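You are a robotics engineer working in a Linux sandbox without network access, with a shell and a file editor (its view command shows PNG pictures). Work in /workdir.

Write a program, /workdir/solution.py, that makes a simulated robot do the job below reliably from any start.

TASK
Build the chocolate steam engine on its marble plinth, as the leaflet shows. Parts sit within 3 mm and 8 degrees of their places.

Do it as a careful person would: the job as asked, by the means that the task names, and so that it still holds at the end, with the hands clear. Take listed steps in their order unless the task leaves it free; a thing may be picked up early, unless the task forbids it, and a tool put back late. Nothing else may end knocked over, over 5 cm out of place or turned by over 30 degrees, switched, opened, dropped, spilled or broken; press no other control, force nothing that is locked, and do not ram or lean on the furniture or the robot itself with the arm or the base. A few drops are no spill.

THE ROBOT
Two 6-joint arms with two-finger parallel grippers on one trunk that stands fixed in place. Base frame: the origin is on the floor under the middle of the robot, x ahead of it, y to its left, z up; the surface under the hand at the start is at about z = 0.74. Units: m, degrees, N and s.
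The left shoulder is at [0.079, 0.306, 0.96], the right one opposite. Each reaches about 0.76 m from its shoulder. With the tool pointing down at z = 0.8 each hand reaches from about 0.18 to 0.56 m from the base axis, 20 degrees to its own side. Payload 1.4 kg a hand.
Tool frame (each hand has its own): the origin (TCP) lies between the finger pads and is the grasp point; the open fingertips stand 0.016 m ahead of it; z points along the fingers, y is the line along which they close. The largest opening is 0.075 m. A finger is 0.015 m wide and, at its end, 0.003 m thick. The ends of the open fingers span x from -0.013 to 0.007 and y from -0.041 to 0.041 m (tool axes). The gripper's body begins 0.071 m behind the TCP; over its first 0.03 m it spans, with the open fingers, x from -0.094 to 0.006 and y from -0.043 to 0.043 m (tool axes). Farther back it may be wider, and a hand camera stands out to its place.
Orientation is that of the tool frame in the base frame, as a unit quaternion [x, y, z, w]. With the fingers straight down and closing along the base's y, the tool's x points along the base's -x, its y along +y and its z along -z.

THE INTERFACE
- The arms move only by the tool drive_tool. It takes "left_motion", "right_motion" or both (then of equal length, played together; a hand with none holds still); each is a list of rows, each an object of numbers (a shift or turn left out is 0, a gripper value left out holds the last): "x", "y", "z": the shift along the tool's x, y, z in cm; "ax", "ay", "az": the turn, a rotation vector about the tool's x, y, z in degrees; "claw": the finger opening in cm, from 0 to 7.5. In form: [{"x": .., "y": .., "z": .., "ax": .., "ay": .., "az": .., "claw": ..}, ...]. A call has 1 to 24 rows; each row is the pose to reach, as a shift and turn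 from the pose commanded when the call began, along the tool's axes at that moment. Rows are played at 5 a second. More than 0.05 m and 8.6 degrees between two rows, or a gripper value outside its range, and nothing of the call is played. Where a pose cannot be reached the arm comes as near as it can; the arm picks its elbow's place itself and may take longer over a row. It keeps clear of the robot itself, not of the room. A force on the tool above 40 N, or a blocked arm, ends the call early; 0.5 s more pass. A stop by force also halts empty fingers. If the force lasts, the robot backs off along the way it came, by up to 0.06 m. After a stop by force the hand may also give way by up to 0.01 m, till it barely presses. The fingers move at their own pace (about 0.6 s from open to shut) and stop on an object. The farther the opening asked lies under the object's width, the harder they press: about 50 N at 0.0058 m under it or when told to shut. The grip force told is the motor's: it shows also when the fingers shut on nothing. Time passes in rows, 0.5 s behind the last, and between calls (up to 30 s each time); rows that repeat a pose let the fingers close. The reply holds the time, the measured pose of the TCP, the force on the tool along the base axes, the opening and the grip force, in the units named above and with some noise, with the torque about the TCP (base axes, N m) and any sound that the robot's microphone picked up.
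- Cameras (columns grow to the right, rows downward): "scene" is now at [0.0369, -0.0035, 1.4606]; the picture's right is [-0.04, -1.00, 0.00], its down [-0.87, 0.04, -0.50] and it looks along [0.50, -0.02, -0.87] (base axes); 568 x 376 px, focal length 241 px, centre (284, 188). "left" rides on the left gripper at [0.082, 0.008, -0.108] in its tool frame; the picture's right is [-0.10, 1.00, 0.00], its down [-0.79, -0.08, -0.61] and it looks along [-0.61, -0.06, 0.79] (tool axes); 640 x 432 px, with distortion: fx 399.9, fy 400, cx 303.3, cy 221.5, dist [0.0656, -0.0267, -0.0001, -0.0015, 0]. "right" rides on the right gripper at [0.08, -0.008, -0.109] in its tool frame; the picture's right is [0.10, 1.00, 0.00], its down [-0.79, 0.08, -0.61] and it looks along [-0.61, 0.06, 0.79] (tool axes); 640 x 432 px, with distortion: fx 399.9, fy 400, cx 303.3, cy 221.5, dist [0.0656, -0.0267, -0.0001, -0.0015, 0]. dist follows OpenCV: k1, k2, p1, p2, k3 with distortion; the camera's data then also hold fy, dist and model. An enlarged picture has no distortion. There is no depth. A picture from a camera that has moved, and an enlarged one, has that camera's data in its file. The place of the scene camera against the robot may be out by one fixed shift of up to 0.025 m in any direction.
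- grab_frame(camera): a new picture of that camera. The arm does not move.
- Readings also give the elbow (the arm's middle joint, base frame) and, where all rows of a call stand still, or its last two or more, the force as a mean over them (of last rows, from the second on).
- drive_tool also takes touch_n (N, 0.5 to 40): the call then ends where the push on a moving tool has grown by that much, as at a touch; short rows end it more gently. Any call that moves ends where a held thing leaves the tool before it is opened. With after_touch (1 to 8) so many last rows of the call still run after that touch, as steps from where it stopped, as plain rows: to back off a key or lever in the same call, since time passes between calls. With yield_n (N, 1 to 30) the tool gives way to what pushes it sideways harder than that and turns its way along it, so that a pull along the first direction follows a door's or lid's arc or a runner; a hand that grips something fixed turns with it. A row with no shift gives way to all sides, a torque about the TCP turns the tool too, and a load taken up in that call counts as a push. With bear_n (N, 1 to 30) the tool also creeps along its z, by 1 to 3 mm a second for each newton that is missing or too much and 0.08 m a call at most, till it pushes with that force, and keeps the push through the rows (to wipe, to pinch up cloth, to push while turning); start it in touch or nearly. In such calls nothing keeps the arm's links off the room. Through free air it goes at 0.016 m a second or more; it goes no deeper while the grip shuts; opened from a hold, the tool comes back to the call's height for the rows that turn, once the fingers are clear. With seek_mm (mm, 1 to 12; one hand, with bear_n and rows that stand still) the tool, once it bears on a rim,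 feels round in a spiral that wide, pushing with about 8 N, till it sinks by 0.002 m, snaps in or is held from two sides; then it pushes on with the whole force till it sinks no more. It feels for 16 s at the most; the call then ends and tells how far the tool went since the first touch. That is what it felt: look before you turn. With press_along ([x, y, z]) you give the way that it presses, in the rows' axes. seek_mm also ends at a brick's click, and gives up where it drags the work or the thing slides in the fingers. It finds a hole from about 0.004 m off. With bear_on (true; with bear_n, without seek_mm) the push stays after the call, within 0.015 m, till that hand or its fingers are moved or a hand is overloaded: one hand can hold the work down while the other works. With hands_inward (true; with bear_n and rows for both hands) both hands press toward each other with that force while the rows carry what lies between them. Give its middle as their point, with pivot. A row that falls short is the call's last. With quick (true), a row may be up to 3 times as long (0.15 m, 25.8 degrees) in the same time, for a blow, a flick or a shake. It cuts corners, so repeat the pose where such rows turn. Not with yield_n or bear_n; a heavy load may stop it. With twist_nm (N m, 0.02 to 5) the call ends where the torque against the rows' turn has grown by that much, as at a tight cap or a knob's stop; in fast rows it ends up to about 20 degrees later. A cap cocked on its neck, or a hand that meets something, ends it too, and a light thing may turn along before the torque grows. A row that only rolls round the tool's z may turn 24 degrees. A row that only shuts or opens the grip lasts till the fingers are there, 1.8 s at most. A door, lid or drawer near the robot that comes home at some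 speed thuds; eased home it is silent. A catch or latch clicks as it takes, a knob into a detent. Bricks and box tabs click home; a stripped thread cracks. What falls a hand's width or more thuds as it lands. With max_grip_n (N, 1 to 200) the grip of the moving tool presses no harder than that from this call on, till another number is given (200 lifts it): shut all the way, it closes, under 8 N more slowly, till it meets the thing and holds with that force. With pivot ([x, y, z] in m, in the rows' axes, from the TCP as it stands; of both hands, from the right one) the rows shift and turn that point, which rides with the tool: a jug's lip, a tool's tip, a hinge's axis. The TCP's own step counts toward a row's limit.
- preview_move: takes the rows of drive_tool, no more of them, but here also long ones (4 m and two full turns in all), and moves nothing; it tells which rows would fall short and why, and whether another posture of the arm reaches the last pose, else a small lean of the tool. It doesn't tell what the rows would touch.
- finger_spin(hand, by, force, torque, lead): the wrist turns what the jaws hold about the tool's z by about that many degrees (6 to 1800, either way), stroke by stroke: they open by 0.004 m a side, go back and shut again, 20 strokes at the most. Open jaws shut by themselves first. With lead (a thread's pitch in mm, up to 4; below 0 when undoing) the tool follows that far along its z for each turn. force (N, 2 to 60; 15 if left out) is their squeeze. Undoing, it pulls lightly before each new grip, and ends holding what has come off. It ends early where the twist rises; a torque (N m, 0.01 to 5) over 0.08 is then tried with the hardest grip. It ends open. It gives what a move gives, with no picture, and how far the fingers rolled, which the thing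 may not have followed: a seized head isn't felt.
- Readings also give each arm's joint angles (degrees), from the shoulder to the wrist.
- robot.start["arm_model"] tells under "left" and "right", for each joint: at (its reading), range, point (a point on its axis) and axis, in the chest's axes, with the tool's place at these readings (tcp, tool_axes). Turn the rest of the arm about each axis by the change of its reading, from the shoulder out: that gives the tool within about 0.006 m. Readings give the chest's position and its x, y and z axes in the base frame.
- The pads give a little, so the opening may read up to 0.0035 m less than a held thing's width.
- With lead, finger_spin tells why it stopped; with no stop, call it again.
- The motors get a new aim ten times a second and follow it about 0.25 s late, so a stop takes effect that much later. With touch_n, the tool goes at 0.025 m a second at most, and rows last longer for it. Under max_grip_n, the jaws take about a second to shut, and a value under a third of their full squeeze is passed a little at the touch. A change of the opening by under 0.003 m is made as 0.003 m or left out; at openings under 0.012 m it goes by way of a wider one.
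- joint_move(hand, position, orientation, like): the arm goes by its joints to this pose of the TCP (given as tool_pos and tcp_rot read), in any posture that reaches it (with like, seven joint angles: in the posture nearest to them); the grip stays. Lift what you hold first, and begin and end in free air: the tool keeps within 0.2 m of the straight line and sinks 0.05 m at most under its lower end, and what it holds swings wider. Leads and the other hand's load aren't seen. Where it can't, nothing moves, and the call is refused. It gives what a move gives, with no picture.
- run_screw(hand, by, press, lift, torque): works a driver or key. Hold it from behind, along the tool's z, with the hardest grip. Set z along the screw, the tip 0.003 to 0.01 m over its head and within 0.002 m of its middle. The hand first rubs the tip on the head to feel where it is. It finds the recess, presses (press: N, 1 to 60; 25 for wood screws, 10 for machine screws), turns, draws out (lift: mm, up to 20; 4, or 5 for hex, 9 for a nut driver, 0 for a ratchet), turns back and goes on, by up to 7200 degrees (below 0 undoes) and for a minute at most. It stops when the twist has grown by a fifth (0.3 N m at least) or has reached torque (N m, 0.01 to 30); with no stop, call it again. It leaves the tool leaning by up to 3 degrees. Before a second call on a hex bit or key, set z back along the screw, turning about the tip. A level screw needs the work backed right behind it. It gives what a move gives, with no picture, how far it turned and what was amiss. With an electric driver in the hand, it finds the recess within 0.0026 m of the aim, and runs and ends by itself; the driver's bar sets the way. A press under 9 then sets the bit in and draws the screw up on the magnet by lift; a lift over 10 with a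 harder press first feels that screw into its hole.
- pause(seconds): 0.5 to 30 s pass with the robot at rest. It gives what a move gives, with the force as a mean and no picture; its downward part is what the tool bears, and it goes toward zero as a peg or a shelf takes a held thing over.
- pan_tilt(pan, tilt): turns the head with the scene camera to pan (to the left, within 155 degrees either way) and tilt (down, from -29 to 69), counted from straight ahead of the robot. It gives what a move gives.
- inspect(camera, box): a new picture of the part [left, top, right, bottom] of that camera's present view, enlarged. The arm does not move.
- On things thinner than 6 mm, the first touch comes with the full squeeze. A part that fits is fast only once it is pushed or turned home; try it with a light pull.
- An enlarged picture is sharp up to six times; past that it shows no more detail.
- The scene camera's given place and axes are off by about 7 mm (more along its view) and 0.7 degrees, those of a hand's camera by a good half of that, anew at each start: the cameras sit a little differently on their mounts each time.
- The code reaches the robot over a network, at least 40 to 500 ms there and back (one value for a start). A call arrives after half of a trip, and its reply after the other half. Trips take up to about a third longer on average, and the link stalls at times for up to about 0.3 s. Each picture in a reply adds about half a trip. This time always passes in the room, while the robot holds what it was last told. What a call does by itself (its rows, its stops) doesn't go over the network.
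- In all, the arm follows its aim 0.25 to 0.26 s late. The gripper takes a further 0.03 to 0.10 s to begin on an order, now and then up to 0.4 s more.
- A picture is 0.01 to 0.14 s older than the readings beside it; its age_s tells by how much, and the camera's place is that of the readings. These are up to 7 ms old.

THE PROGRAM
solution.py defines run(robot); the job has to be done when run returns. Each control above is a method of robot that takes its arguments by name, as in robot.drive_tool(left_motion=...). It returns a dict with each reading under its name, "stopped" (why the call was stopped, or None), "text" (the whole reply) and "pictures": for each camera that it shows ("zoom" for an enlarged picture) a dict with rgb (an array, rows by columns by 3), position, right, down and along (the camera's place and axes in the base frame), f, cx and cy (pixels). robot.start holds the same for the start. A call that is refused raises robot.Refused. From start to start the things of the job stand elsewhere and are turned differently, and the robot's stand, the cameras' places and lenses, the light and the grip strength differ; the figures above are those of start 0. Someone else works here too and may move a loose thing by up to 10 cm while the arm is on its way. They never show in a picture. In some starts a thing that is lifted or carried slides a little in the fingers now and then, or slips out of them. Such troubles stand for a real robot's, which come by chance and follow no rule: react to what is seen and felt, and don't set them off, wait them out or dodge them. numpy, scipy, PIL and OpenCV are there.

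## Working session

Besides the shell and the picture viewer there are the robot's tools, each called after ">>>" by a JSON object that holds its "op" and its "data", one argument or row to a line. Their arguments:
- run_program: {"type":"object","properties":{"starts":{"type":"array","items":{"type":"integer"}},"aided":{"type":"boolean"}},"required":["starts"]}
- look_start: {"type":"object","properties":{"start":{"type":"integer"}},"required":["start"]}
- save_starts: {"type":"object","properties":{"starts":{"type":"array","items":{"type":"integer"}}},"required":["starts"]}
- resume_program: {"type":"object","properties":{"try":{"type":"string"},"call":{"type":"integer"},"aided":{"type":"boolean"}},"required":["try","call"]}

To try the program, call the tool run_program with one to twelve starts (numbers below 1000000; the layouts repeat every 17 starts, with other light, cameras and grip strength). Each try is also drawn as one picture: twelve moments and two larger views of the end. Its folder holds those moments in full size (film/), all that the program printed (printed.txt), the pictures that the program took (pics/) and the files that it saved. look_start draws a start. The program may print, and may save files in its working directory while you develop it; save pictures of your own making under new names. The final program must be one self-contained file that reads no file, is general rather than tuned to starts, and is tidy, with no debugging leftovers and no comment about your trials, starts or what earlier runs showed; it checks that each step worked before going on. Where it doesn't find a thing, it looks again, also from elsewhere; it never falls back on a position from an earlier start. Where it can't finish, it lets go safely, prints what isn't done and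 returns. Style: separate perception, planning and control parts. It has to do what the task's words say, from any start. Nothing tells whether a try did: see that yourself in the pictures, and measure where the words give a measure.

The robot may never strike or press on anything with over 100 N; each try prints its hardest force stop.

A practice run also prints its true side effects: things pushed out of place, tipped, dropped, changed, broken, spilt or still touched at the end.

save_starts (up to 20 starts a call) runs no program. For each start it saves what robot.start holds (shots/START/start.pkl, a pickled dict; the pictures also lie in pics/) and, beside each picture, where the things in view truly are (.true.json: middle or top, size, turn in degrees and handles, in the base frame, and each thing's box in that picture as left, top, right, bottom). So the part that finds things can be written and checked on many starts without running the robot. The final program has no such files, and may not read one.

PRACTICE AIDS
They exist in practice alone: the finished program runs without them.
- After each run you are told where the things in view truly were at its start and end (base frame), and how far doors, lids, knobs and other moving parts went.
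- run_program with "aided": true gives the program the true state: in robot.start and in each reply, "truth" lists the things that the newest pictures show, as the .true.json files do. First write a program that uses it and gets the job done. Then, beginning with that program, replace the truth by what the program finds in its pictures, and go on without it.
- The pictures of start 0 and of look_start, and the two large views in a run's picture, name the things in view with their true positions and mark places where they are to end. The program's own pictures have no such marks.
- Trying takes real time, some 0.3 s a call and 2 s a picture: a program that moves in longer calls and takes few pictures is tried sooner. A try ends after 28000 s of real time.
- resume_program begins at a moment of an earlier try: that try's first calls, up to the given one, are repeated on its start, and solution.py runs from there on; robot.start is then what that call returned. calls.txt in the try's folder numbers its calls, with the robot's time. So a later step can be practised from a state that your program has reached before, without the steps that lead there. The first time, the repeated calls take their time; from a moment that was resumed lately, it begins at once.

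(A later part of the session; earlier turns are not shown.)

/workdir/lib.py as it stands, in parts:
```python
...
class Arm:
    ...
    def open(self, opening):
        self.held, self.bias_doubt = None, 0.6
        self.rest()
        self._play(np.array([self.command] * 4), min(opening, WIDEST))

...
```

View /workdir/tmp/b.png

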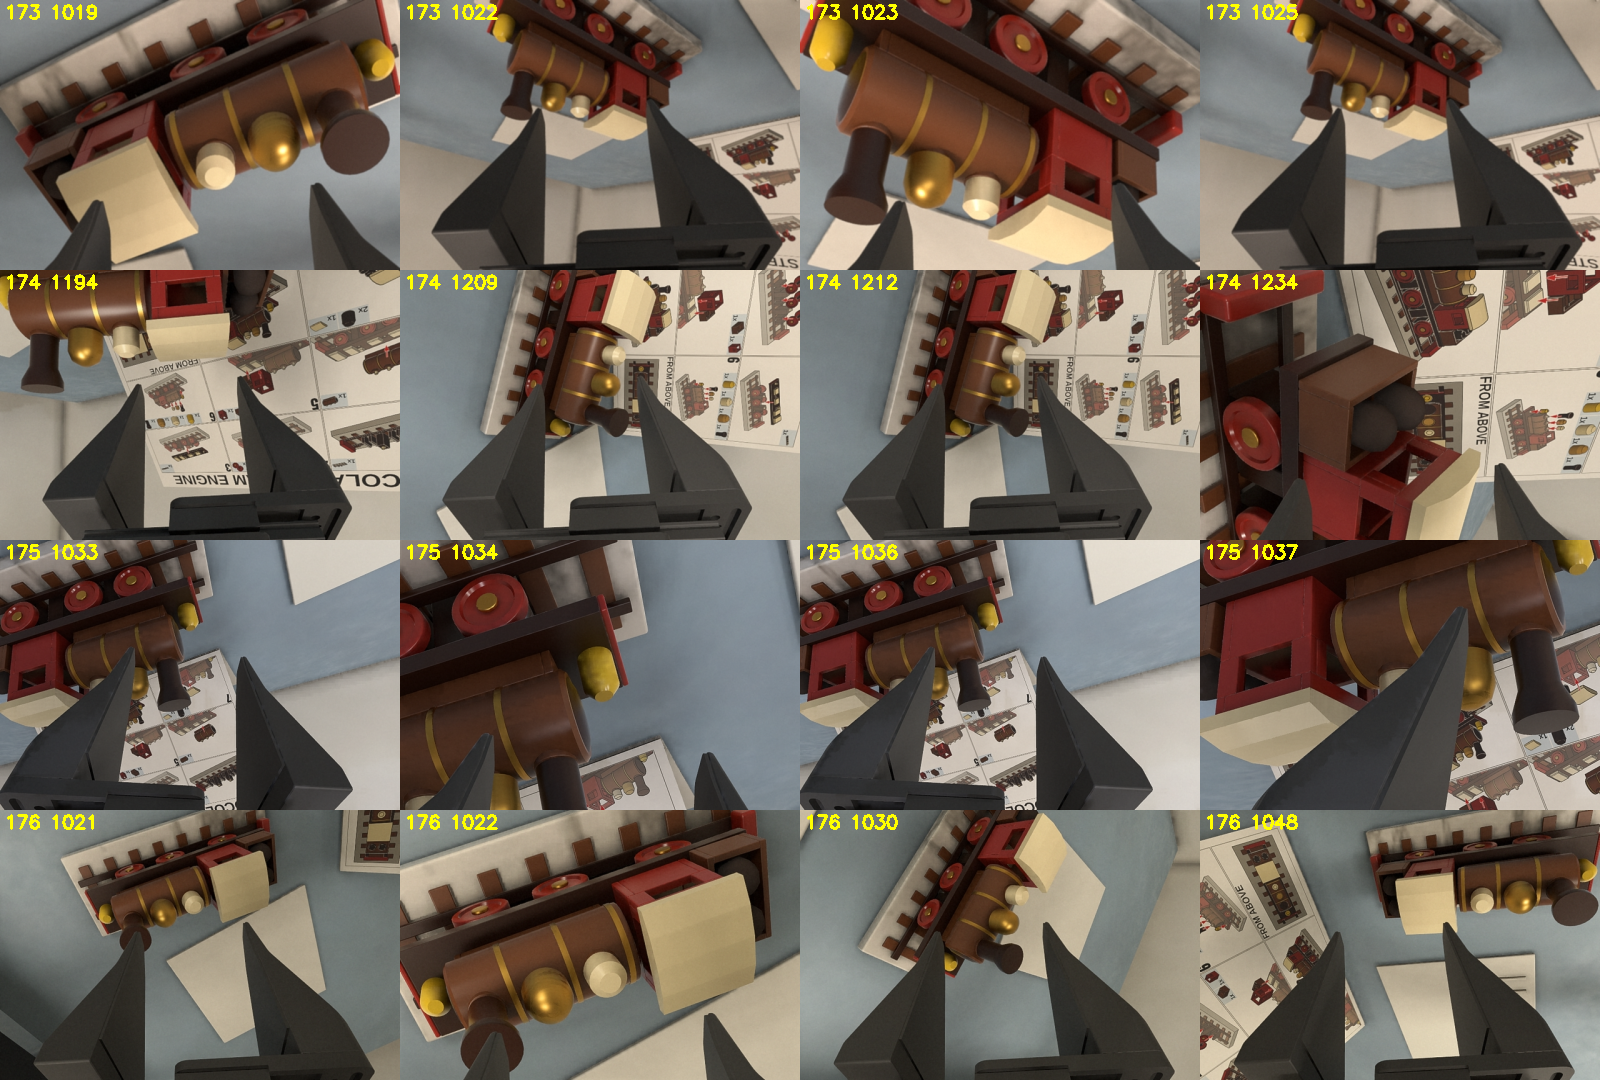

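```bash
cd /workdir && cp tmp/truth.txt tmp/truth_071.txt; ls tmp/truth* ; cat > tmp/off2.py <<'E'
import numpy as np,sys
NOM=dict(w=[(-56.2,0),(-8.1,0),(56.2,0)],f=[(-4.1,0)],b=[(-34,0)],fu=[(-66.5,0)],st=[(-36.3,0)],sa=[(-7.1,0)],l=[(-93.7,0)],c=[(38.9,0)],r=[(38.9,0)],bu=[(79,0)],t=[(79,12.3),(79,-12.3)])
ORDER='w w w f b fu st sa l c r bu t t'.split()
for line in open(sys.argv[1]):
    v=line.split()
    if not v: continue
    n=v[0]; v=np.array(v[1:],float); P,a=v[:2],np.radians(v[2]); pts=v[3:].reshape(-1,2)
    best=None
    for aa in np.r_[a,a+np.pi]:
        R=np.array([[np.cos(aa),np.sin(aa)],[-np.sin(aa),np.cos(aa)]])
        d=[min((R@(p-P)-q for q in NOM[k]),key=np.linalg.norm) for k,p in zip(ORDER,pts)]
        s=np.linalg.norm(d[4])
        if best is None or s<best[0]: best=(s,d)
    print(n,' '.join(f'{k}({x[0]:+.1f},{x[1]:+.1f})' for k,x in zip(ORDER,best[1]) if np.linalg.norm(x)<50 and k in ('f','b','fu','c','r','bu','t')))
E
python3 tmp/off2.py tmp/truth.txt; sed -n 95,224p src/40_catalogue.py
```

```text
tmp/truth.txt
tmp/truth_071.txt
171 f(+0.9,+0.2) b(+1.0,-0.6) fu(+1.5,-0.9) c(+1.6,-0.5) r(+1.9,-1.5) bu(+0.8,-0.4) t(-1.2,+0.0) t(-1.3,-0.8)
172 f(+1.1,+1.1) b(+1.0,+1.2) fu(+1.5,+1.3) c(+0.1,+0.6) r(+0.1,-0.4) bu(+0.1,+1.2) t(+0.7,+1.5) t(-1.5,+2.0)
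173 f(+0.1,+0.5) b(-1.3,-0.7) fu(-0.1,-0.9) c(-0.6,+0.3) r(-0.6,+0.3) bu(-0.5,-0.6) t(+0.1,+0.2) t(-1.0,-0.3)
174 f(-0.4,+0.1) b(-0.4,+0.5) fu(+0.8,+1.3) c(-0.9,-1.0) r(-1.8,-1.5) bu(-1.2,-1.2) t(-0.8,-0.1) t(-2.4,-0.5)
175 f(+0.1,-0.1) b(-1.0,-0.2) fu(-0.6,+0.7) c(-0.9,+0.3) r(+0.1,+0.4) bu(+0.0,+0.8) t(-0.6,+1.0) t(-0.4,+0.5)
176 f(-1.0,+0.5) b(-0.1,-0.6) fu(-0.7,-2.0) c(-1.8,+0.9) r(-1.7,-0.1) bu(-1.7,+1.1) t(-3.0,+1.7) t(-1.5,+2.3)
    It can be put down with any of downs pointing down, and may also come to lie with one of perches so.
    """
    name: str
    shape: Shape
    symmetries: np.ndarray
    downs: list
    pinches: list
    grip_n: float = 10
    weight_n: float = 0.1
    enough_support: float = 0.6
    perches: tuple = ()

    @property
    def soft(self):
        return self.grip_n < 3

    def nearest_twin(self, T, other):
        """Of the poses in which the part looks as it does at T, the one that is turned least from the other."""
        twins, axis = T @ self.symmetries, self.shape.spin_axis
        twin = twins[pose_gap(twins, other)[1].argmin()]
        if axis is None:
            return twin
        return pose(turn_between(other[:3, :3] @ axis, twin[:3, :3] @ axis) @ other[:3, :3], twin[:3, 3])

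    def misfit(self, T, goal):
        """How far the part's middle at T is from where it is at the goal, and how far it is visibly turned."""
        offset = apply(T, self.shape.centre) - apply(goal, self.shape.centre)
        return offset, pose_gap(self.nearest_twin(T, goal), goal)[1]

    def all_ways_down(self):
        """Directions all round, no two of which are close or, by the part's symmetry, alike."""
        ways = [*self.downs]
        for way in unit(np.array([w for w in itertools.product(range(-4, 5), repeat=3) if any(w)], float)):
            if (self.symmetries[:, :3, :3] @ way @ unit(np.array(ways)).T).max() < np.cos(20 * DEG):
                ways.append(way)
        return ways

    def rests(self, downs, step):
        """For each way down, its poses of rest over the origin of a level floor, at distinct headings a step apart."""
        for down in downs:
            R = turn_between(down, -Z)
            middle = R @ self.shape.centre
            rest = pose(R, [-middle[0], -middle[1], -(self.shape.corners @ R[2]).min()])
            keeps_level = np.sum(self.symmetries[:, :3, :3] @ R[2] @ R[2] > 0.999)
            yield pose(rot(np.arange(0, 2 * np.pi / keeps_level - 1e-6, step)[:, None] * Z)) @ rest


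def both_ways(pinches):
    return [(point, s * axis, width, cost) for point, axis, width, cost in pinches for s in BOTH]


def round_peg(point, width, cost):
    return [(point, axis, width, cost) for axis in turns_about(Z, 12)[:6, :3, 1]]


def box_pinches(length, width, heights):
    """Across the middle of a box at these (height, cost), and near its upper corners."""
    top = max(heights)[0] + 2
    return ([((0, 0, z), axis, size, cost) for axis, size in ((X, length), (Y, width)) for z, cost in heights]
            + [((s * (length / 2 - 6), 0, top), Y, width, 2) for s in BOTH]
            + [((0, s * (width / 2 - 6), top), X, length, 2) for s in BOTH])


def round_kind(name, profiles, material, downs, pinches, slants=(), grip_n=8, size_doubt=SIZE_DOUBT):
    """A turned part. A pinch is (height, width, cost); slants are the angles from upright at which it may perch."""
    shape = Shape([turned(profile, material) for profile in profiles], Z, size_doubt)
    length = shape.high[2] / MM
    pinches = [((0, 0, height), Y, width, cost) for height, width, cost in pinches]
    pinches += both_ways([((0, 0, length / 2), Z, length, 3)])
    perches = [rot(slant * DEG * Y) @ -Z for slant in slants]
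    return Kind(name, shape, turns_about(Z, 24), downs, pinches, grip_n, perches=perches)


AXLES, PILLARS, BOILER_PEGS = (-56.2, -8.1, 56.2), (-32.3, 26), (-32.5, -2.35, 26.85)
ONCE, TWICE = turns_about(Z, 1), turns_about(Z, 2)
LEAFLET = Kind("leaflet", leaflet_shape(), ONCE, [-Z], [], enough_support=0.3)
BOARD = Kind("board", Shape([block(span(0, 270), span(0, 250), (0, 6), WHITE)]), TWICE, [-Z], [])
PLINTH = Kind("plinth", plinth_shape(), ONCE, [-Z], both_ways(
    [((x, 0, 54), axis, width, 0) for x in PILLARS for axis, width in ((X, 15.7), (Y, 27.7))]), 40)
WHEELSET = Kind("wheelset", wheelset_shape(), (TWICE[:, None] @ turns_about(Y, 24)).reshape(-1, 4, 4), [-Z, Y],
                [((0, 0, 0), Y, 51.2, 0), ((0, 21.8, 0), X, 34, 1), ((0, 0, 0), X, 8.4, 1)])
FOOTPLATE = Kind("footplate", footplate_shape(), ONCE, [-Z, Z, Y, -Y], both_ways(
    [((2 + x, 0, 6), Y, 54, (x / 18) ** 2) for x in (0, -15, 15, -30, 30, -60, 60)]
    + [((-6.8, 0, z), X, 27.2, 3) for z in (12.6, 13.6)] + [((0, 0, 12.6), Y, 22.3, 4)]), 25, 1.4)
BOILER = Kind("boiler", boiler_shape(), ONCE, [-Z, X, -X, (0, 1, -0.26), (0, -1, -0.26)], both_ways(
    [((x, 0, 26.3), Y, 42, (x / 14) ** 2) for x in (0, -12, 12, -28, 28)]
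    + [((0, 0, 26.3), rot(a * DEG * X) @ Y, 42, (a / 20) ** 2) for a in (-30, -15, 15, 30)]
    + [((-17.4, 2.4 * s, 22.2), rot(-60 * s * DEG * X) @ Y, 51.4, 3) for s in BOTH]
    + [((-2.3, 0, 28.4), Z, 56.9, 4)] + round_peg((-2.3, 0, 53), 7.3, 4)), 25, 0.9,
    perches=[rot(s * roll * DEG * X) @ Z for s in BOTH for roll in (51, 69, 87)])
CAB = Kind("cab", cab_shape(), TWICE, [-Z, Z, X, Y], box_pinches(42.2, 48.2, [(10, 0.5), (26, 0), (50, 0.5)])
           + [((s * 11, 22.2, 52), t * Y, 3.8, 4) for s in BOTH for t in BOTH]
           + [((19.2, s * 14, 52), t * X, 3.8, 4) for s in BOTH for t in BOTH], 12, 0.3)
BUNKER = Kind("bunker", bunker_shape(), TWICE, [-Z, Z, X, Y], box_pinches(32.1, 53.1, [(12, 0), (18, 0.3)]), 12, 0.2)
ROOF = Kind("roof", roof_shape(), TWICE, [-Z, Z, X],
            [((0, y, z), X, 48, (y / 12) ** 2) for y, z in ((0, 12.5), (-12, 12), (12, 12), (-20, 11), (20, 11))]
            + [((x, 0, 9), Y, 54, 1 + (x / 14) ** 2) for x in (0, -18, 18)], 12, 0.25)
FUNNEL = round_kind("funnel", [[(0, 8.9), (22, 8.9)], [(22, 8.9), (31.5, 12.65), (37.1, 13.05)]], DARK,
                    [-Z, Z, (1, 0, -0.125)], [(33, 25.8, 0), (12, 17.8, 0)])
STEAM_DOME = round_kind("steam dome", [[(0, 11.5), (12.75, 11.5), (18.1, 9.5), (20.65, 6.3), (22, 1.8)]], GOLD,
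                        [-Z, X], [(8, 23, 0), (11, 23, 1)], (110, 141, 165))
SAND_DOME = round_kind("sand dome", [[(0, 9), (13.1, 9), (17, 5.1)]], CREAM, [-Z, Z, X],
                       [(8, 18, 0), (11, 18, 1)], (135,))
LAMP = round_kind("lamp", [[(0, 8), (15.8, 8), (21, 4.05)]], YELLOW, [-Z, Z, X], [(10, 16, 0), (13.5, 16, 0.7)], (127,),
                  size_doubt=0.7 * MM)
TRUFFLE = round_kind("truffle", [[(0, 8.3), (2, 9.9), (15.5, 9.9), (21, 7.6), (22.7, 5.5), (24, 2.4)]], DARK, [-Z, X],
                     [(12, 20, 0), (16, 20, 0.3)], (113, 141, 180), grip_n=1, size_doubt=0.6 * MM)


CLOSE_PLAY = 1.2, 1.2, 0.3


@dataclass(eq=False)
class Seat:
    """Where a part goes on its carrier, and how far above that it first meets what guides it.

    slides are heights from which it may go home by itself where the fingers have no room; play is its room along each
    axis; tight is an axis along which the fingers should centre it; steep is the sine of the least angle at which the
    hand camera should look down on it.
    """
    kind: Kind
    carrier: Kind
    place: tuple
    entry: float
    slides: tuple = ()
    play: tuple = CLOSE_PLAY
    tight: tuple = (0, 0, 0)
    steep: float = 0.55
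```

View /workdir/runs/071_start176/film.png

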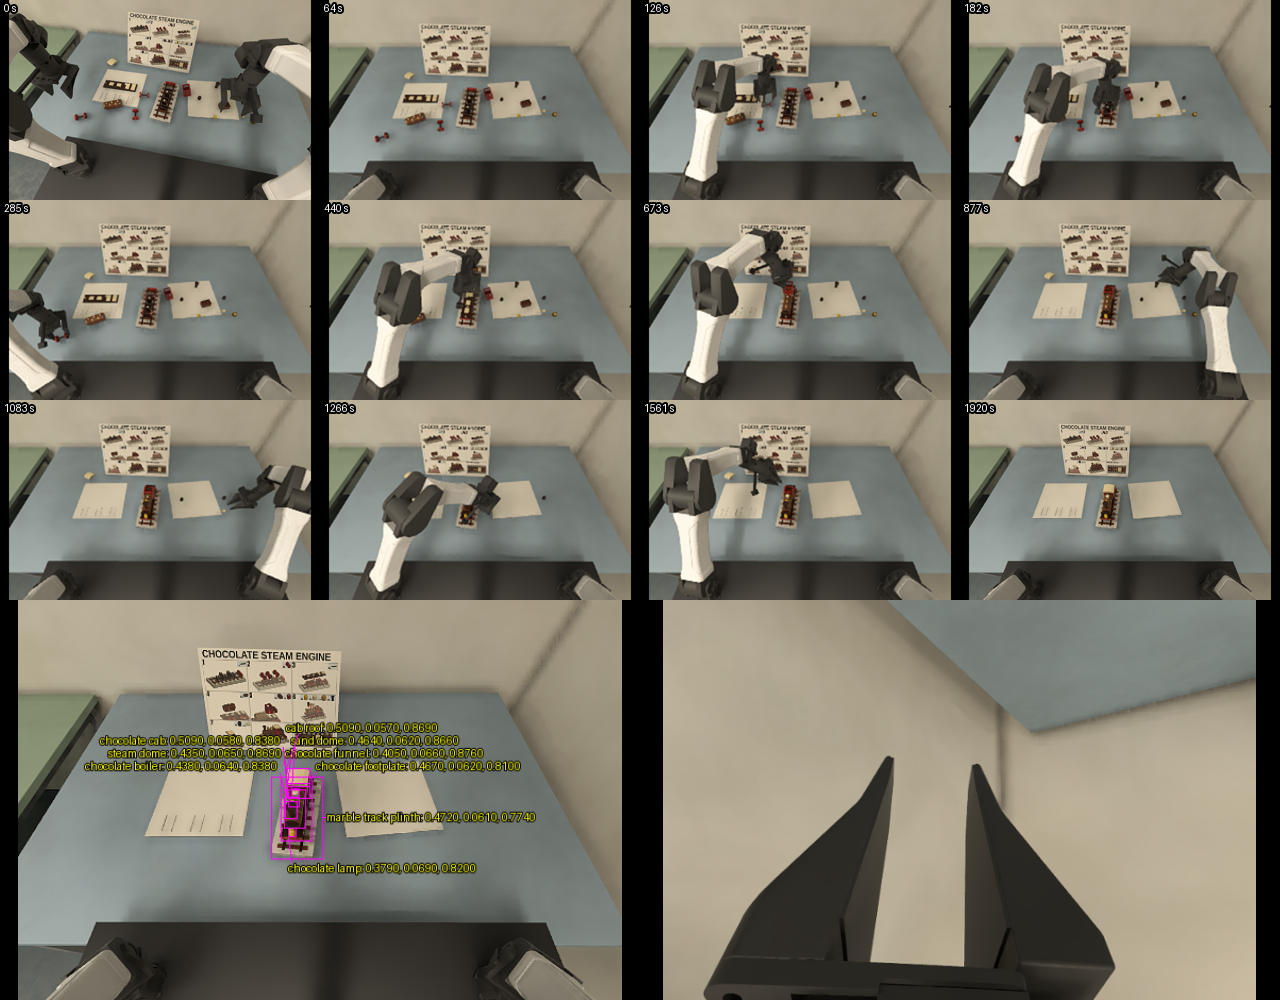

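```bash
cd /workdir && ls runs | tail -60 | tr '\n' ' '; echo; grep -h -i "truffle" runs/065_start145/log.txt | cut -c1-200 | tail -40; cat exp/dbg.py | head -150
```

```text
056_start105 057_start106 058_start107 059_start110 059_start111 059_start112 059_start113 059_start114 059_start115 059_start116 059_start117 060_start118 060_start119 060_start120 060_start121 060_start122 060_start123 060_start124 060_start125 061_start118 062_start122 063_start119 064_start126 064_start127 064_start128 064_start129 064_start130 064_start131 064_start135 064_start138 065_start140 065_start142 065_start143 065_start145 065_start146 065_start151 065_start153 065_start155 066_start154 066_start156 066_start158 066_start161 066_start164 066_start165 067_start162 067_start163 067_start166 067_start167 067_start169 067_start170 068_start162 069_start0 069_start3 070_start3 071_start171 071_start172 071_start173 071_start174 071_start175 071_start176 
[ 800] PLAN truffle (442,14,739) 1^ yaw-150 -> l cost 3.3/1 w20 seat11 (479,147,854) 0v yaw141 from (441,13,764) 1v yaw105 1s
[ 806] identified truffle [-0.4 -1.1 0.4] 1.9 views 1
[ 821] PLAN truffle in hand -> l cost 0.8/0 w20 seat11 (479,148,854) 1v yaw141 0s
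[ 852] verdict truffle 0.4340949057009588 (0.68, 69) [-1.8 0.4 -0.] 0
[ 856] verdict truffle 0.24510488402846484 (0.59, 52) [-2. 0.9 0.] 0
[ 861] verdict truffle 0.1774469364496456 (0.58, 80) [-0.7 0.7 0.] 0
[ 866] verdict truffle 0.0 (0.39, 7) False False
[ 866] SEATED True truffle [-0.2 0.6 0.2] 0.6
[ 913] verdict truffle 0.0 (0.0, 0) False False
[ 913] verdict truffle 0.0 (0.0, 0) False False
[ 917] verdict truffle 0.0 (0.63, 19) False False
[ 917] verdict truffle 0.5051628789466123 (0.68, 29) [-1.4 1.5 -0.3] 1
[ 922] verdict truffle 0.52 (0.89, 26) [-0.7 -0.2 -0.] 0
[ 922] verdict truffle 0.0 (0.0, 0) False False
[ 943] verdict truffle 0.1 (0.49, 67) False False
[ 943] verdict truffle 0.1 (0.38, 85) False False
[ 948] verdict truffle 0.0 (0.87, 20) False False
[ 948] verdict truffle 0.5461470708625232 (0.69, 29) [-1.8 1.2 -0.4] 3
[ 953] verdict truffle 0.54 (0.99, 27) [-0.3 -0.3 -0.] 0
[ 953] verdict truffle 0.0 (0.0, 0) False False
[ 956] verdict truffle 0.54 (0.98, 27) [-0.3 -0.4 0.] 0
[ 956] SEATED True truffle [-0.3 -0.4 0.] 0.0
[ 959] verdict truffle 0.0 (0.0, 0) False False
[ 963] verdict truffle 0.1 (0.37, 70) False False
[ 967] verdict truffle 0.7182155382610765 (0.75, 39) [-1.8 0.2 -0.] 0
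[ 967] SEATED True truffle [-1.8 0.2 -0.] 0.2
[1033] verdict truffle 0.0 (0.0, 0) False False
[1033] verdict truffle 0.0 (0.0, 0) False False
[1037] verdict truffle 0.0 (0.0, 0) False False
[1037] verdict truffle 0.0 (0.0, 0) False False
[1041] verdict truffle 0.0 (0.32, 17) False False
[1041] verdict truffle 0.6 (0.82, 28) [-1.6 0.2 -0.1] 0
[1051] verdict truffle 0.0 (0.0, 0) False False
[1055] verdict truffle 0.1 (0.66, 69) False False
[1060] verdict truffle 0.52 (0.87, 26) [-0.4 -0.3 -0.] 0
[1060] SEATED True truffle [-0.4 -0.3 -0.] 0.0
[1063] verdict truffle 0.0 (0.0, 0) False False
[1067] verdict truffle 0.1 (0.45, 73) False False
[1071] verdict truffle 0.5072726115455611 (0.66, 39) [-1.7 0.1 -0.] 0
[1071] SEATED True truffle [-1.7 0.1 -0.] 0.1
# ---- development add-on: logging and overlays
import time, pickle, traceback
_T0=time.process_time(); _LOG=open('log.txt','w'); _REC=open('looks.pkl','wb'); _N=[0]; _B=[None]; _CALLS=[0]
np.set_printoptions(precision=1,suppress=True,linewidth=200)
_U=np.r_[[1e3]*3,[1/DEG]*3]
def log(*a):
    print(f'[{_CALLS[0]:4d}]',*[' '.join(str(x).split()).replace('[ ','[').replace(' ]',']') for x in a],file=_LOG,flush=True)
def dump_things(things): return [(t.kind.name,t.pose,SEATS.index(t.seat) if t.seat else None,t.spread) for t in things]
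def dump_held(a): return a.held and (a.held.kind.name,a.held.pose,a.held_gap)
def dump_state(b): return dict(things=dump_things(b.scene.things),arms={s:(a.model.state.copy(),a.model.covariance.copy(),a.model.mount,a.model.last_q,a.tint,a.q,a.gap,dump_held(a)) for s,a in b.arms.items()},head=b.watcher.head.camera and b.watcher.head.camera.pose,failures=list(b.failures),active=b.active and b.active.side)
def wrap(cls,name):
    def deco(f):
        old=getattr(cls,name); setattr(cls,name,lambda *a,**k:f(old,*a,**k))
    return deco
def record(view,**k):
    _N[0]+=1; cv2.imwrite(f'look{_N[0]:03d}.jpg',np.clip(view.raw+.5,0,255).astype(np.uint8)[...,::-1],[cv2.IMWRITE_JPEG_QUALITY,96,cv2.IMWRITE_JPEG_SAMPLING_FACTOR,cv2.IMWRITE_JPEG_SAMPLING_FACTOR_444])
    pickle.dump(dict(n=_N[0],f=view.f,centre=view.middle+.5,tint=view.table_colour[:2],prior=view.prior,camera=view.camera.pose,things=dump_things(_B[0].scene.things),**k),_REC); _REC.flush()
@wrap(View,'__init__')
def _(old,self,rgb,*a): old(self,rgb,*a); self.raw=rgb; self.prior=(self.camera.pose,self.camera.spread)
@wrap(Builder,'__init__')
def _(old,self,robot): old(self,robot); _B[0]=self
@wrap(Rig,'call')
def _(old,self,control,**k):
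    _CALLS[0]+=1; g0={s:self.readings[s+'_finger_gap'] for s in SIDES}; r=old(self,control,**k)
    for s in SIDES:
        if _B[0] and _B[0].arms[s].held and abs(self.readings[s+'_finger_gap']-g0[s])>.35*MM: log('GAPCHANGE',control,round(g0[s]*1e3,1),round(self.readings[s+'_finger_gap']*1e3,1),self.readings[s+'_grasp_force'])
    if r.get('stopped') or 'as far as' in r.get('text',''): log('STOP',r.get('stopped'),[l for l in r['text'].split('\n') if 'as far' in l])
    for l in r.get('text','').split('\n'):
        if 'sound' in l.lower() or 'heard' in l.lower(): log('SOUND',l)
    return r
@wrap(Trouble,'__init__')
def _(old,self,*a): old(self,*a); a and log('TROUBLE',*a)
_lh=locate_held; _lb=locate_body; _H=[None]
def locate_body(*a,**k): r=_lb(*a,**k); _H[0]=(round(r[0],2),r[1]); return r
@wrap(Watcher,'look')
def _(old,self,arm,*a,**k):
    before=arm.tool; g=dump_held(arm); T=dump_things(self.scene.things); view,fit=old(self,arm,*a,**k)
    record(view,before=T,held0=g,held=dump_held(arm),gap=arm.gap,mount=arm.model.mount,side=arm.side,q=arm.q)
    d=pose_step(inv(before)@arm.tool)*_U
    s=' '.join(f'{t.kind.name[:4]}:{fit.support(t)[0]:.2f}/{fit.support(t)[1]}' for t in fit.edges if fit.support(t)[1]>25 and fit.support(t)[0]<.55) if fit else 'NO FIT'
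    h=f'held {_H[0][0]:.2f}/{_H[0][1]} {pose_step(arm.held.pose@inv(g[1]))*_U}' if arm.held and g else ''
    log(f' look{_N[0]} d={np.linalg.norm(d[:3]):.1f}mm {np.linalg.norm(d[3:]):.1f}deg sup {fit.overall_support(fit.edges)[0] if fit else 0:.2f}',s,h); return view,fit
@wrap(Head,'view')
def _(old,self): v=old(self); self.last=v; return v
@wrap(Watcher,'survey')
def _(old,self,*a):
    old(self,*a); record(self.head.last); log(f'SURVEY{_N[0]} missing',[k.name for k in self.scene.missing(FIXTURES+PARTS)])
@wrap(Watcher,'measure_hand')
def _(old,self,arm): r=old(self,arm); log('mount',r,pose_step(inv(nominal_mount(arm.side))@arm.model.mount)*_U); return r
def _F(a): return np.array(a._read("ft_force")).round()
@wrap(Arm,'settle')
def _(old,self,goal,across,up,point=PAD,*a,**k):
    n=_CALLS[0]; m0=self.miss(goal,point); r=old(self,goal,across,up,point,*a,**k); m=self.miss(goal,point)
    if _CALLS[0]>n: log(f'settle {r} n={_CALLS[0]-n} to {m[0]*1e3} {m[1]/DEG:.1f}')
    return r
@wrap(Arm,'travel')
def _(old,self,goal,*a,**k):
    old(self,goal,*a,**k); m=self.miss(self.model.tool(goal)); log(f'travel {self.side[0]} q={(goal/DEG).round().astype(int)} miss {m[0]*1e3} {m[1]/DEG:.1f}')
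def tstr(T):
    ax=T[:3,2]; return f'({T[0,3]*1e3:.0f},{T[1,3]*1e3:.0f},{T[2,3]*1e3:.0f}) {np.arccos(np.clip(abs(ax[2]),0,1))/DEG:.0f}{"v" if ax[2]<0 else "^"} yaw{np.arctan2(T[1,0],T[0,0])/DEG:.0f}'
@wrap(TransferPlanner,'plan')
def _(old,self,in_hand=None):
    t0=time.process_time(); p=old(self,in_hand)
    log(f'PLAN {self.kind.name} {"in hand" if in_hand else tstr(self.thing.pose)} ->',p and f'{p.side[0]} cost {p.cost:.1f}/{p.taking_cost:.0f} w{p.grasp.width*1e3:.0f} {"seat%d"%SEATS.index(p.seat) if p.seat else "table"} {tstr(p.goal@p.grasp.tool)}'+('' if in_hand else f' from {tstr(p.taking(self.thing))}'),f'{time.process_time()-t0:.0f}s'); return p
@wrap(Arm,'close')
def _(old,self,*a): T=self.tool; r=old(self,*a); log(f'CLOSE gap {self.gap*1e3:.1f} F {self._read("grasp_force")} moved {pose_step(inv(T)@self.tool)[:3]*1e3}'); return r
@wrap(Arm,'line')
def _(old,self,goal,*a,**k):
    old(self,goal,*a,**k); m=self.miss(goal); log(f'line miss {m[0]*1e3} {m[1]/DEG:.1f} F={_F(self)}')
@wrap(Arm,'bear')
def _(old,self,load):
    T=self.tool; old(self,load)
    if load<0 or pose_gap(T,self.tool)[0]>1*MM: log(f'PRESS {load} went {(self.tool-T)[:3,3]*1e3} F={_F(self)}')
@wrap(Scene,'relocate_engine')
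def _(old,self,v): r=old(self,v); log(f'ENGINE moved {r*1e3:.1f}'); return r
@wrap(Scene,'forget_unseen')
def _(old,self,v): T=list(self.things); old(self,v); log('FORGOT',[t.kind.name for t in T if t not in self.things])
@wrap(Watcher,'identify')
def _(old,self,arm,t):
    T=t.pose; n=_N[0]; old(self,arm,t); o,a=t.kind.misfit(t.pose,T); log(f'identified {t.kind.name} {o*1e3} {a/DEG:.1f} views {_N[0]-n}')
@wrap(Builder,'lower')
def _(old,self,arm,goal,entry):
    r=old(self,arm,goal,entry); o,a=arm.held.kind.misfit(arm.tool@arm.held.pose,goal()); log(f'LOWERED {r} {self.scene.first(PLINTH).pose[:3,:3].T@o*1e3} {a/DEG:.1f}'); return r
_js=judge_seating
def judge_seating(view,scene,t,seat):
    r=_js(view,scene,t,seat); place=scene.seat_pose(seat)
    if r[0]<1: log('  verdict',t.kind.name,r[0],_H[0],r[1] is not None and _B[0].scene.first(PLINTH).pose[:3,:3].T@t.kind.misfit(r[1],place)[0]*1e3,r[1] is not None and round(t.kind.misfit(r[1],place)[1]/DEG))
    return r
@wrap(Builder,'straighten')
def _(old,self,t):
    P=self.scene.first(PLINTH).pose[:3,:3].T; log('STRAIGHTEN',t.kind.name,P@self.scene.drift(t)*1e3,round(self.scene.aside(t)*1e3,1)); old(self,t); log('STRAIGHTENED',t.kind.name,P@self.scene.drift(t)*1e3,round(self.scene.aside(t)*1e3,1))
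@wrap(TransferPlanner,'plan_slide')
def _(old,self,*a): p=old(self,*a); log('SLIDE',self.kind.name,p and f'{p.side} cost {p.cost:.1f} w{p.grasp.width*1e3:.0f} {tstr(p.taking(self.thing))}'); return p
@wrap(Watcher,'sits')
def _(old,self,arm,t,seat,*a):
    try: return old(self,arm,t,seat,*a)
    finally: o,a=t.kind.misfit(t.pose,self.scene.seat_pose(seat)); log(f'SEATED {t.seat is not None} {t.kind.name} {self.scene.first(PLINTH).pose[:3,:3].T@o*1e3} {a/DEG:.1f}')
@wrap(Watcher,'inspect_engine')
def _(old,self,arm): log('INSPECT'); old(self,arm)
@wrap(Builder,'advance')
def _(old,self):
    pickle.dump(dump_state(self),open(f'state{_CALLS[0]:04d}.pkl','wb')); old(self)
_bs=better_site
def better_site(scene,models):
    t0=time.process_time(); p=_bs(scene,models); P=scene.first(PLINTH).pose
    log('SITE',p and f'{p.side} cost {p.cost:.1f} w{p.grasp.width*1e3:.0f} {(p.goal-P)[:2,3]*1e3} {pose_step(inv(P)@p.goal)[5]/DEG:.0f}',f'{time.process_time()-t0:.0f}s'); return p
_ds=dragging_stroke
def dragging_stroke(model,thing,others):
    r=_ds(model,thing,others); log('STROKE',thing.kind.name,tstr(thing.pose),f'r {np.linalg.norm((thing.centre-ARM_BASE[model.side]-model.state[model.SHIFT])[:2])*1e3:.0f}',r and f'{tstr(r[0])} tip {(apply(r[0],FINGERTIP)-thing.centre)*1e3} q {model.joints(r[0])[0]/DEG} pull {r[1]*1e3}'); return r
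_wd=way_down
def way_down(tool,balls,obstacles,lowest):
    r=_wd(tool,balls,obstacles,lowest)
    if r[1]>lowest+7*MM: log('NARROW',r[0]*1e3,round(r[1]*1e3),round(lowest*1e3))
    return r
@wrap(Watcher,'look_at_engine')
def _(old,self,arm,f):
    r=old(self,arm,f)
    if r[1]<100: log('  engine edges',r[1])
    return r
_run=run
def run(robot):
    try: _run(robot)
    except BaseException: traceback.print_exc(); log('CRASH',traceback.format_exc())
    sc=_B[0].scene; log('DRIFTS',*[f'{t.kind.name[:3]} {sc.aside(t)*1e3:.1f}' for t in filter(None,map(sc.occupant,SEATS))])
    log('END open',[s.kind.name for s in SEATS if not _B[0].scene.occupant(s)],f'cpu {time.process_time()-_T0:.0f}')
def _guard(old,self,*a):
    try: return old(self,*a)
    except Trouble: raise
    except Exception: log('CRASH',traceback.format_exc()); raise
wrap(Builder,'advance')(_guard); wrap(Builder,'recover')(_guard)
@wrap(Scene,'fence')
def _(old,self,v): old(self,v); log('FENCE',[np.abs(b.corners[:,1]).min().round(2) for b in self.bounds[1:]])
@wrap(TransferPlanner,'plan_shift')
def _(old,self,*a): p=old(self,*a); log('SLIDE',self.kind.name,p and f'{p.side} cost {p.cost:.1f} w{p.grasp.width*1e3:.0f}+{p.grasp.spare*1e3:.0f} {tstr(p.taking(self.thing))}'); return p
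@wrap(Arm,'open')
def _(old,self,o): T=self.tool; old(self,o); log(f'OPEN {o*1e3:.1f} gap {self.gap*1e3:.1f} moved {(self.tool-T)[:3,3]*1e3}')
@wrap(Arm,'close')
def _(old,self,f,*a): f<5 and log(f'FROM gap {self.gap*1e3:.1f}'); return old(self,f,*a)
@wrap(Watcher,'look_into')
def _(old,self,arm,seat,s): r=old(self,arm,seat,s); log('LOOKINTO',seat.kind.name,r); return r
# ---- comparison with the truth, in aided runs only (never fed back)
_KEY={'plinth':'plinth','wheelset':'wheelset','footplate':'footplate','boiler':'boiler','funnel':'funnel','steam dome':'steam dome','sand dome':'sand dome','cab':'chocolate cab','roof':'roof','bunker':'bunker','truffle':'truffle','lamp':'lamp'}
def _truth():
    t=_B[0].watcher.head.rig.readings.get('truth'); return (t['things'] if isinstance(t,dict) else t) or []
def _true(kind,near): 
    c=[t for t in _truth() if _KEY[kind.name] in t['name']]; return min(c,key=lambda t:np.linalg.norm(np.array(t['centre'])-near),default=None)
def true_offset(seat,believed):
    sc=_B[0].scene; car=sc.first(seat.carrier); a=_true(car.kind,car.centre)
    if not a: return ''
    off=np.array(a['centre'])-car.centre; want=apply(sc.seat_pose(seat),seat.kind.shape.centre); b=_true(seat.kind,believed+off)
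```

```bash
cd /workdir && grep -n "def bunker_shape" -A14 src/40_catalogue.py; grep -n "def footplate_shape" -A22 src/40_catalogue.py; grep -n "def judge_seating" -B3 -A48 src/56_scene.py; sed -n 50,66p src/56_scene.py; grep -n "SEATED_SPREAD =" -A3 src/*.py; grep -n "SEATED_SPREAD," src/56_scene.py | head
```

```text
73:def bunker_shape():
74-    return Shape(walls(32.1, 53.1, 3.25, (0, 24), MILK) + [block(span(0, 31), span(0, 52), (7, 13), MILK),
75-                                                             block(span(0, 31), span(0, 2.4), (13, 19.4), MILK)])
76-
77-
78-def roof_shape():
79-    arch = [(-27, 5.8), (27, 5.8), (27, 11), (15.3, 15.8), (0, 17.9), (-15.3, 15.8), (-27, 11)]
80-    return Shape([prism(arch, span(0, 48), 0, CREAM), block(span(0, 33), span(0, 38.8), (0, 5.8), CREAM)])
81-
82-
83-def leaflet_shape():
84-    return Shape([prism([(0, 0), (267, 154), (267, 157), (0, 3)], span(0, 432), 1, WHITE)])
85-
86-
87-def turns_about(axis, count):
47:def footplate_shape():
48-    pads = [((-67.7, -40.5), span(0, 22.3)), ((-20.4, 6.8), span(0, 22.3)), ((26.4, 37), (8, 19.65)),
49-            ((37, 59.4), span(0, 39.3)), ((71, 95.1), span(0, 45.3))]
50-    pieces = [block((-98.8, 101), span(0, 54), (0, 8.9), DARK), block((-101.1, -98.8), span(0, 54), (0, 8.9), RED),
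51-              peg(-89.6, 8.9, 18, 3.7)]
52-    return Shape(pieces + [block(x, y, (8.9, 15.1), CREAM, bevel=1.5) for x, y in pads])
53-
54-
55-def boiler_shape():
56-    axis = dict(at=(0, 0, 26.3), axis=0, n=32)
57-    pieces = [turned([(-46, 19.7), (-44.8, 20.95), (44.8, 20.95), (46, 19.7)], MILK, **axis),
58-              turned([(-46.9, 16.9), (-45, 16.9)], DARK, **axis), *walls(83.5, 30.8, 3.5, (0, 11.5), MILK, -0.55)]
59-    pieces += [turned([(x - 1.55, 21.25), (x + 1.55, 21.25)], GOLD, **axis) for x in (-18, 12.2, 41.3)]
60-    for x in BOILER_PEGS:
61-        pieces += [turned([(40, 9.5), (48, 9.5)], MILK, (x, 0, 0), n=16), peg(x, 48, 57, 3.7)]
62-    return Shape(pieces)
63-
64-
65-def cab_shape():
66-    pieces = walls(42.2, 48.2, 3.75, (0, 29.9), RED) + walls(42.2, 48.2, 3.75, (47.3, 56), RED)
67-    for s, t in itertools.product(BOTH, BOTH):
68-        pieces += [block(mirrored(s, 17.35, 21.1), mirrored(t, 14.4, 24.1), (29.9, 47.3), RED),
69-                   block(mirrored(s, 12.4, 21.1), mirrored(t, 20.35, 24.1), (29.9, 47.3), RED)]
251-    return any(np.linalg.norm(np.cross(twin.centre - thing.centre, sight)) < thing.shape.radius for twin in twins)
252-
253-
254:def judge_seating(view, scene, thing, seat):
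255-    """How surely a picture shows a part in its seat (up to 1) or not there (below 0), and its pose if it shows that."""
256-    place, others = thing.kind.nearest_twin(scene.seat_pose(seat), thing.pose), scene.without(thing)
257-    home = thing.at(place, level_spread(place, 1.2 * MM, 0.3 * MM, 0.7 * DEG, 1.5 * DEG))
258-    share, count = locate_body(view, home, others, [place], 0)
259-    if count < FEW_EDGES:
260-        return 0.0, None
261-    if share < 0.85 and not in_line_with_twin(view, home, others):
262-        astray = thing.at(place, level_spread(place, 3 * MM, 4 * MM, 6 * DEG, 6 * DEG))
263-        better = locate_body(view, astray, others, [moved(place, height * MM * Z) for height in (0, 4, 9)])[0]
264-        if better > max(share + 0.15, 0.6):
265-            home, share = astray, better
266-    if seems_absent(view, home, others, share):
267-        return -0.5, None
268-    if share < 0.55:
269-        return 0.1, None
270-    if way_up_is_right(view, home, others) < 0:
271-        return -0.5, home.pose @ OVERTURNED
272-    offset, angle = thing.kind.misfit(home.pose, place)
273-    aside = np.linalg.norm(offset[:2]) / max(PLACE_MM, max(seat.play) + 1)
274-    if np.hypot(aside, max(offset[2], 0) / PLACE_MM) > MM or angle > max(PLACE_DEG * DEG, 3 * MM / thing.shape.radius):
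275-        return -0.5, home.pose
276-    return min((share - 0.5) / 0.35, count / (2 * FEW_EDGES), 1), home.pose
277-
278-
279-@dataclass(eq=False)
280-class Held(Thing):
281-    """A part in the hand, given in the tool frame.
282-
283-    anchor is the pose in which it was last found to have settled; width is what it measures there unsqueezed.
284-    """
285-    anchor: np.ndarray = None
286-    width: float = 0.0
287-    measured: bool = False
288-
289-
290-def locate_held(view, held, mount, others):
291-    """Fit the part in the hand, which mostly stays as it was taken but may slide down or swing between the pads."""
292-    tool, to_part = view.camera.pose @ inv(mount), shift(-PAD) @ held.anchor
293-    swing = 2 * DEG if held.shape.spin_axis is not None else 5 * DEG
294-    steady = spread_of(0.5 * MM, 1 * DEG)
295-    loose = spread_of((0.9 * MM, 0.6 * MM, 0.9 * MM), (1.5 * DEG, swing, 1.5 * DEG))
296-    loose[:3, :3] += np.outer(*[2.5 * MM * tool[2, :3] * (1, 0, 1)] * 2)
297-    stays, slid = [held.at(tool @ held.anchor, spread_seen_from(to_part, spread)) for spread in (steady, loose)]
298-    view.riders, riders = view.riders[:-1], view.riders
299-    share, count = locate_body(view, stays, others, [stays.pose], 0)
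300-    if count >= FEW_EDGES:
301-        if share > 0.55:
302-            held.pose = inv(tool) @ stays.pose
        return [self.first(PLINTH)] + [t for t in self.things if t.seat]

    def without(self, thing):
        return [t for t in self.things if t is not thing]

    def missing(self, kinds):
        return without_each(kinds, [thing.kind for thing in self.things])

    def seat_pose(self, seat):
        return self.first(seat.carrier).pose @ shift(np.array(seat.place) * MM)

    def true_place(self, seat):
        """Where a seat would be if no part under it had used any of its play."""
        carrier = self.first(seat.carrier)
        under = carrier.kind.nearest_twin(self.true_place(carrier.seat), carrier.pose) if carrier.seat else carrier.pose
        return under @ shift(np.array(seat.place) * MM)

src/56_scene.py:9:SEATED_SPREAD = spread_of((0.5 * MM, 0.5 * MM, 0.3 * MM), (0.3 * DEG, 0.3 * DEG, 0.7 * DEG))
src/56_scene.py-10-SEATED_TURN = np.array([0.5, 0.5, 2.5]) * DEG
src/56_scene.py-11-
src/56_scene.py-12-
```

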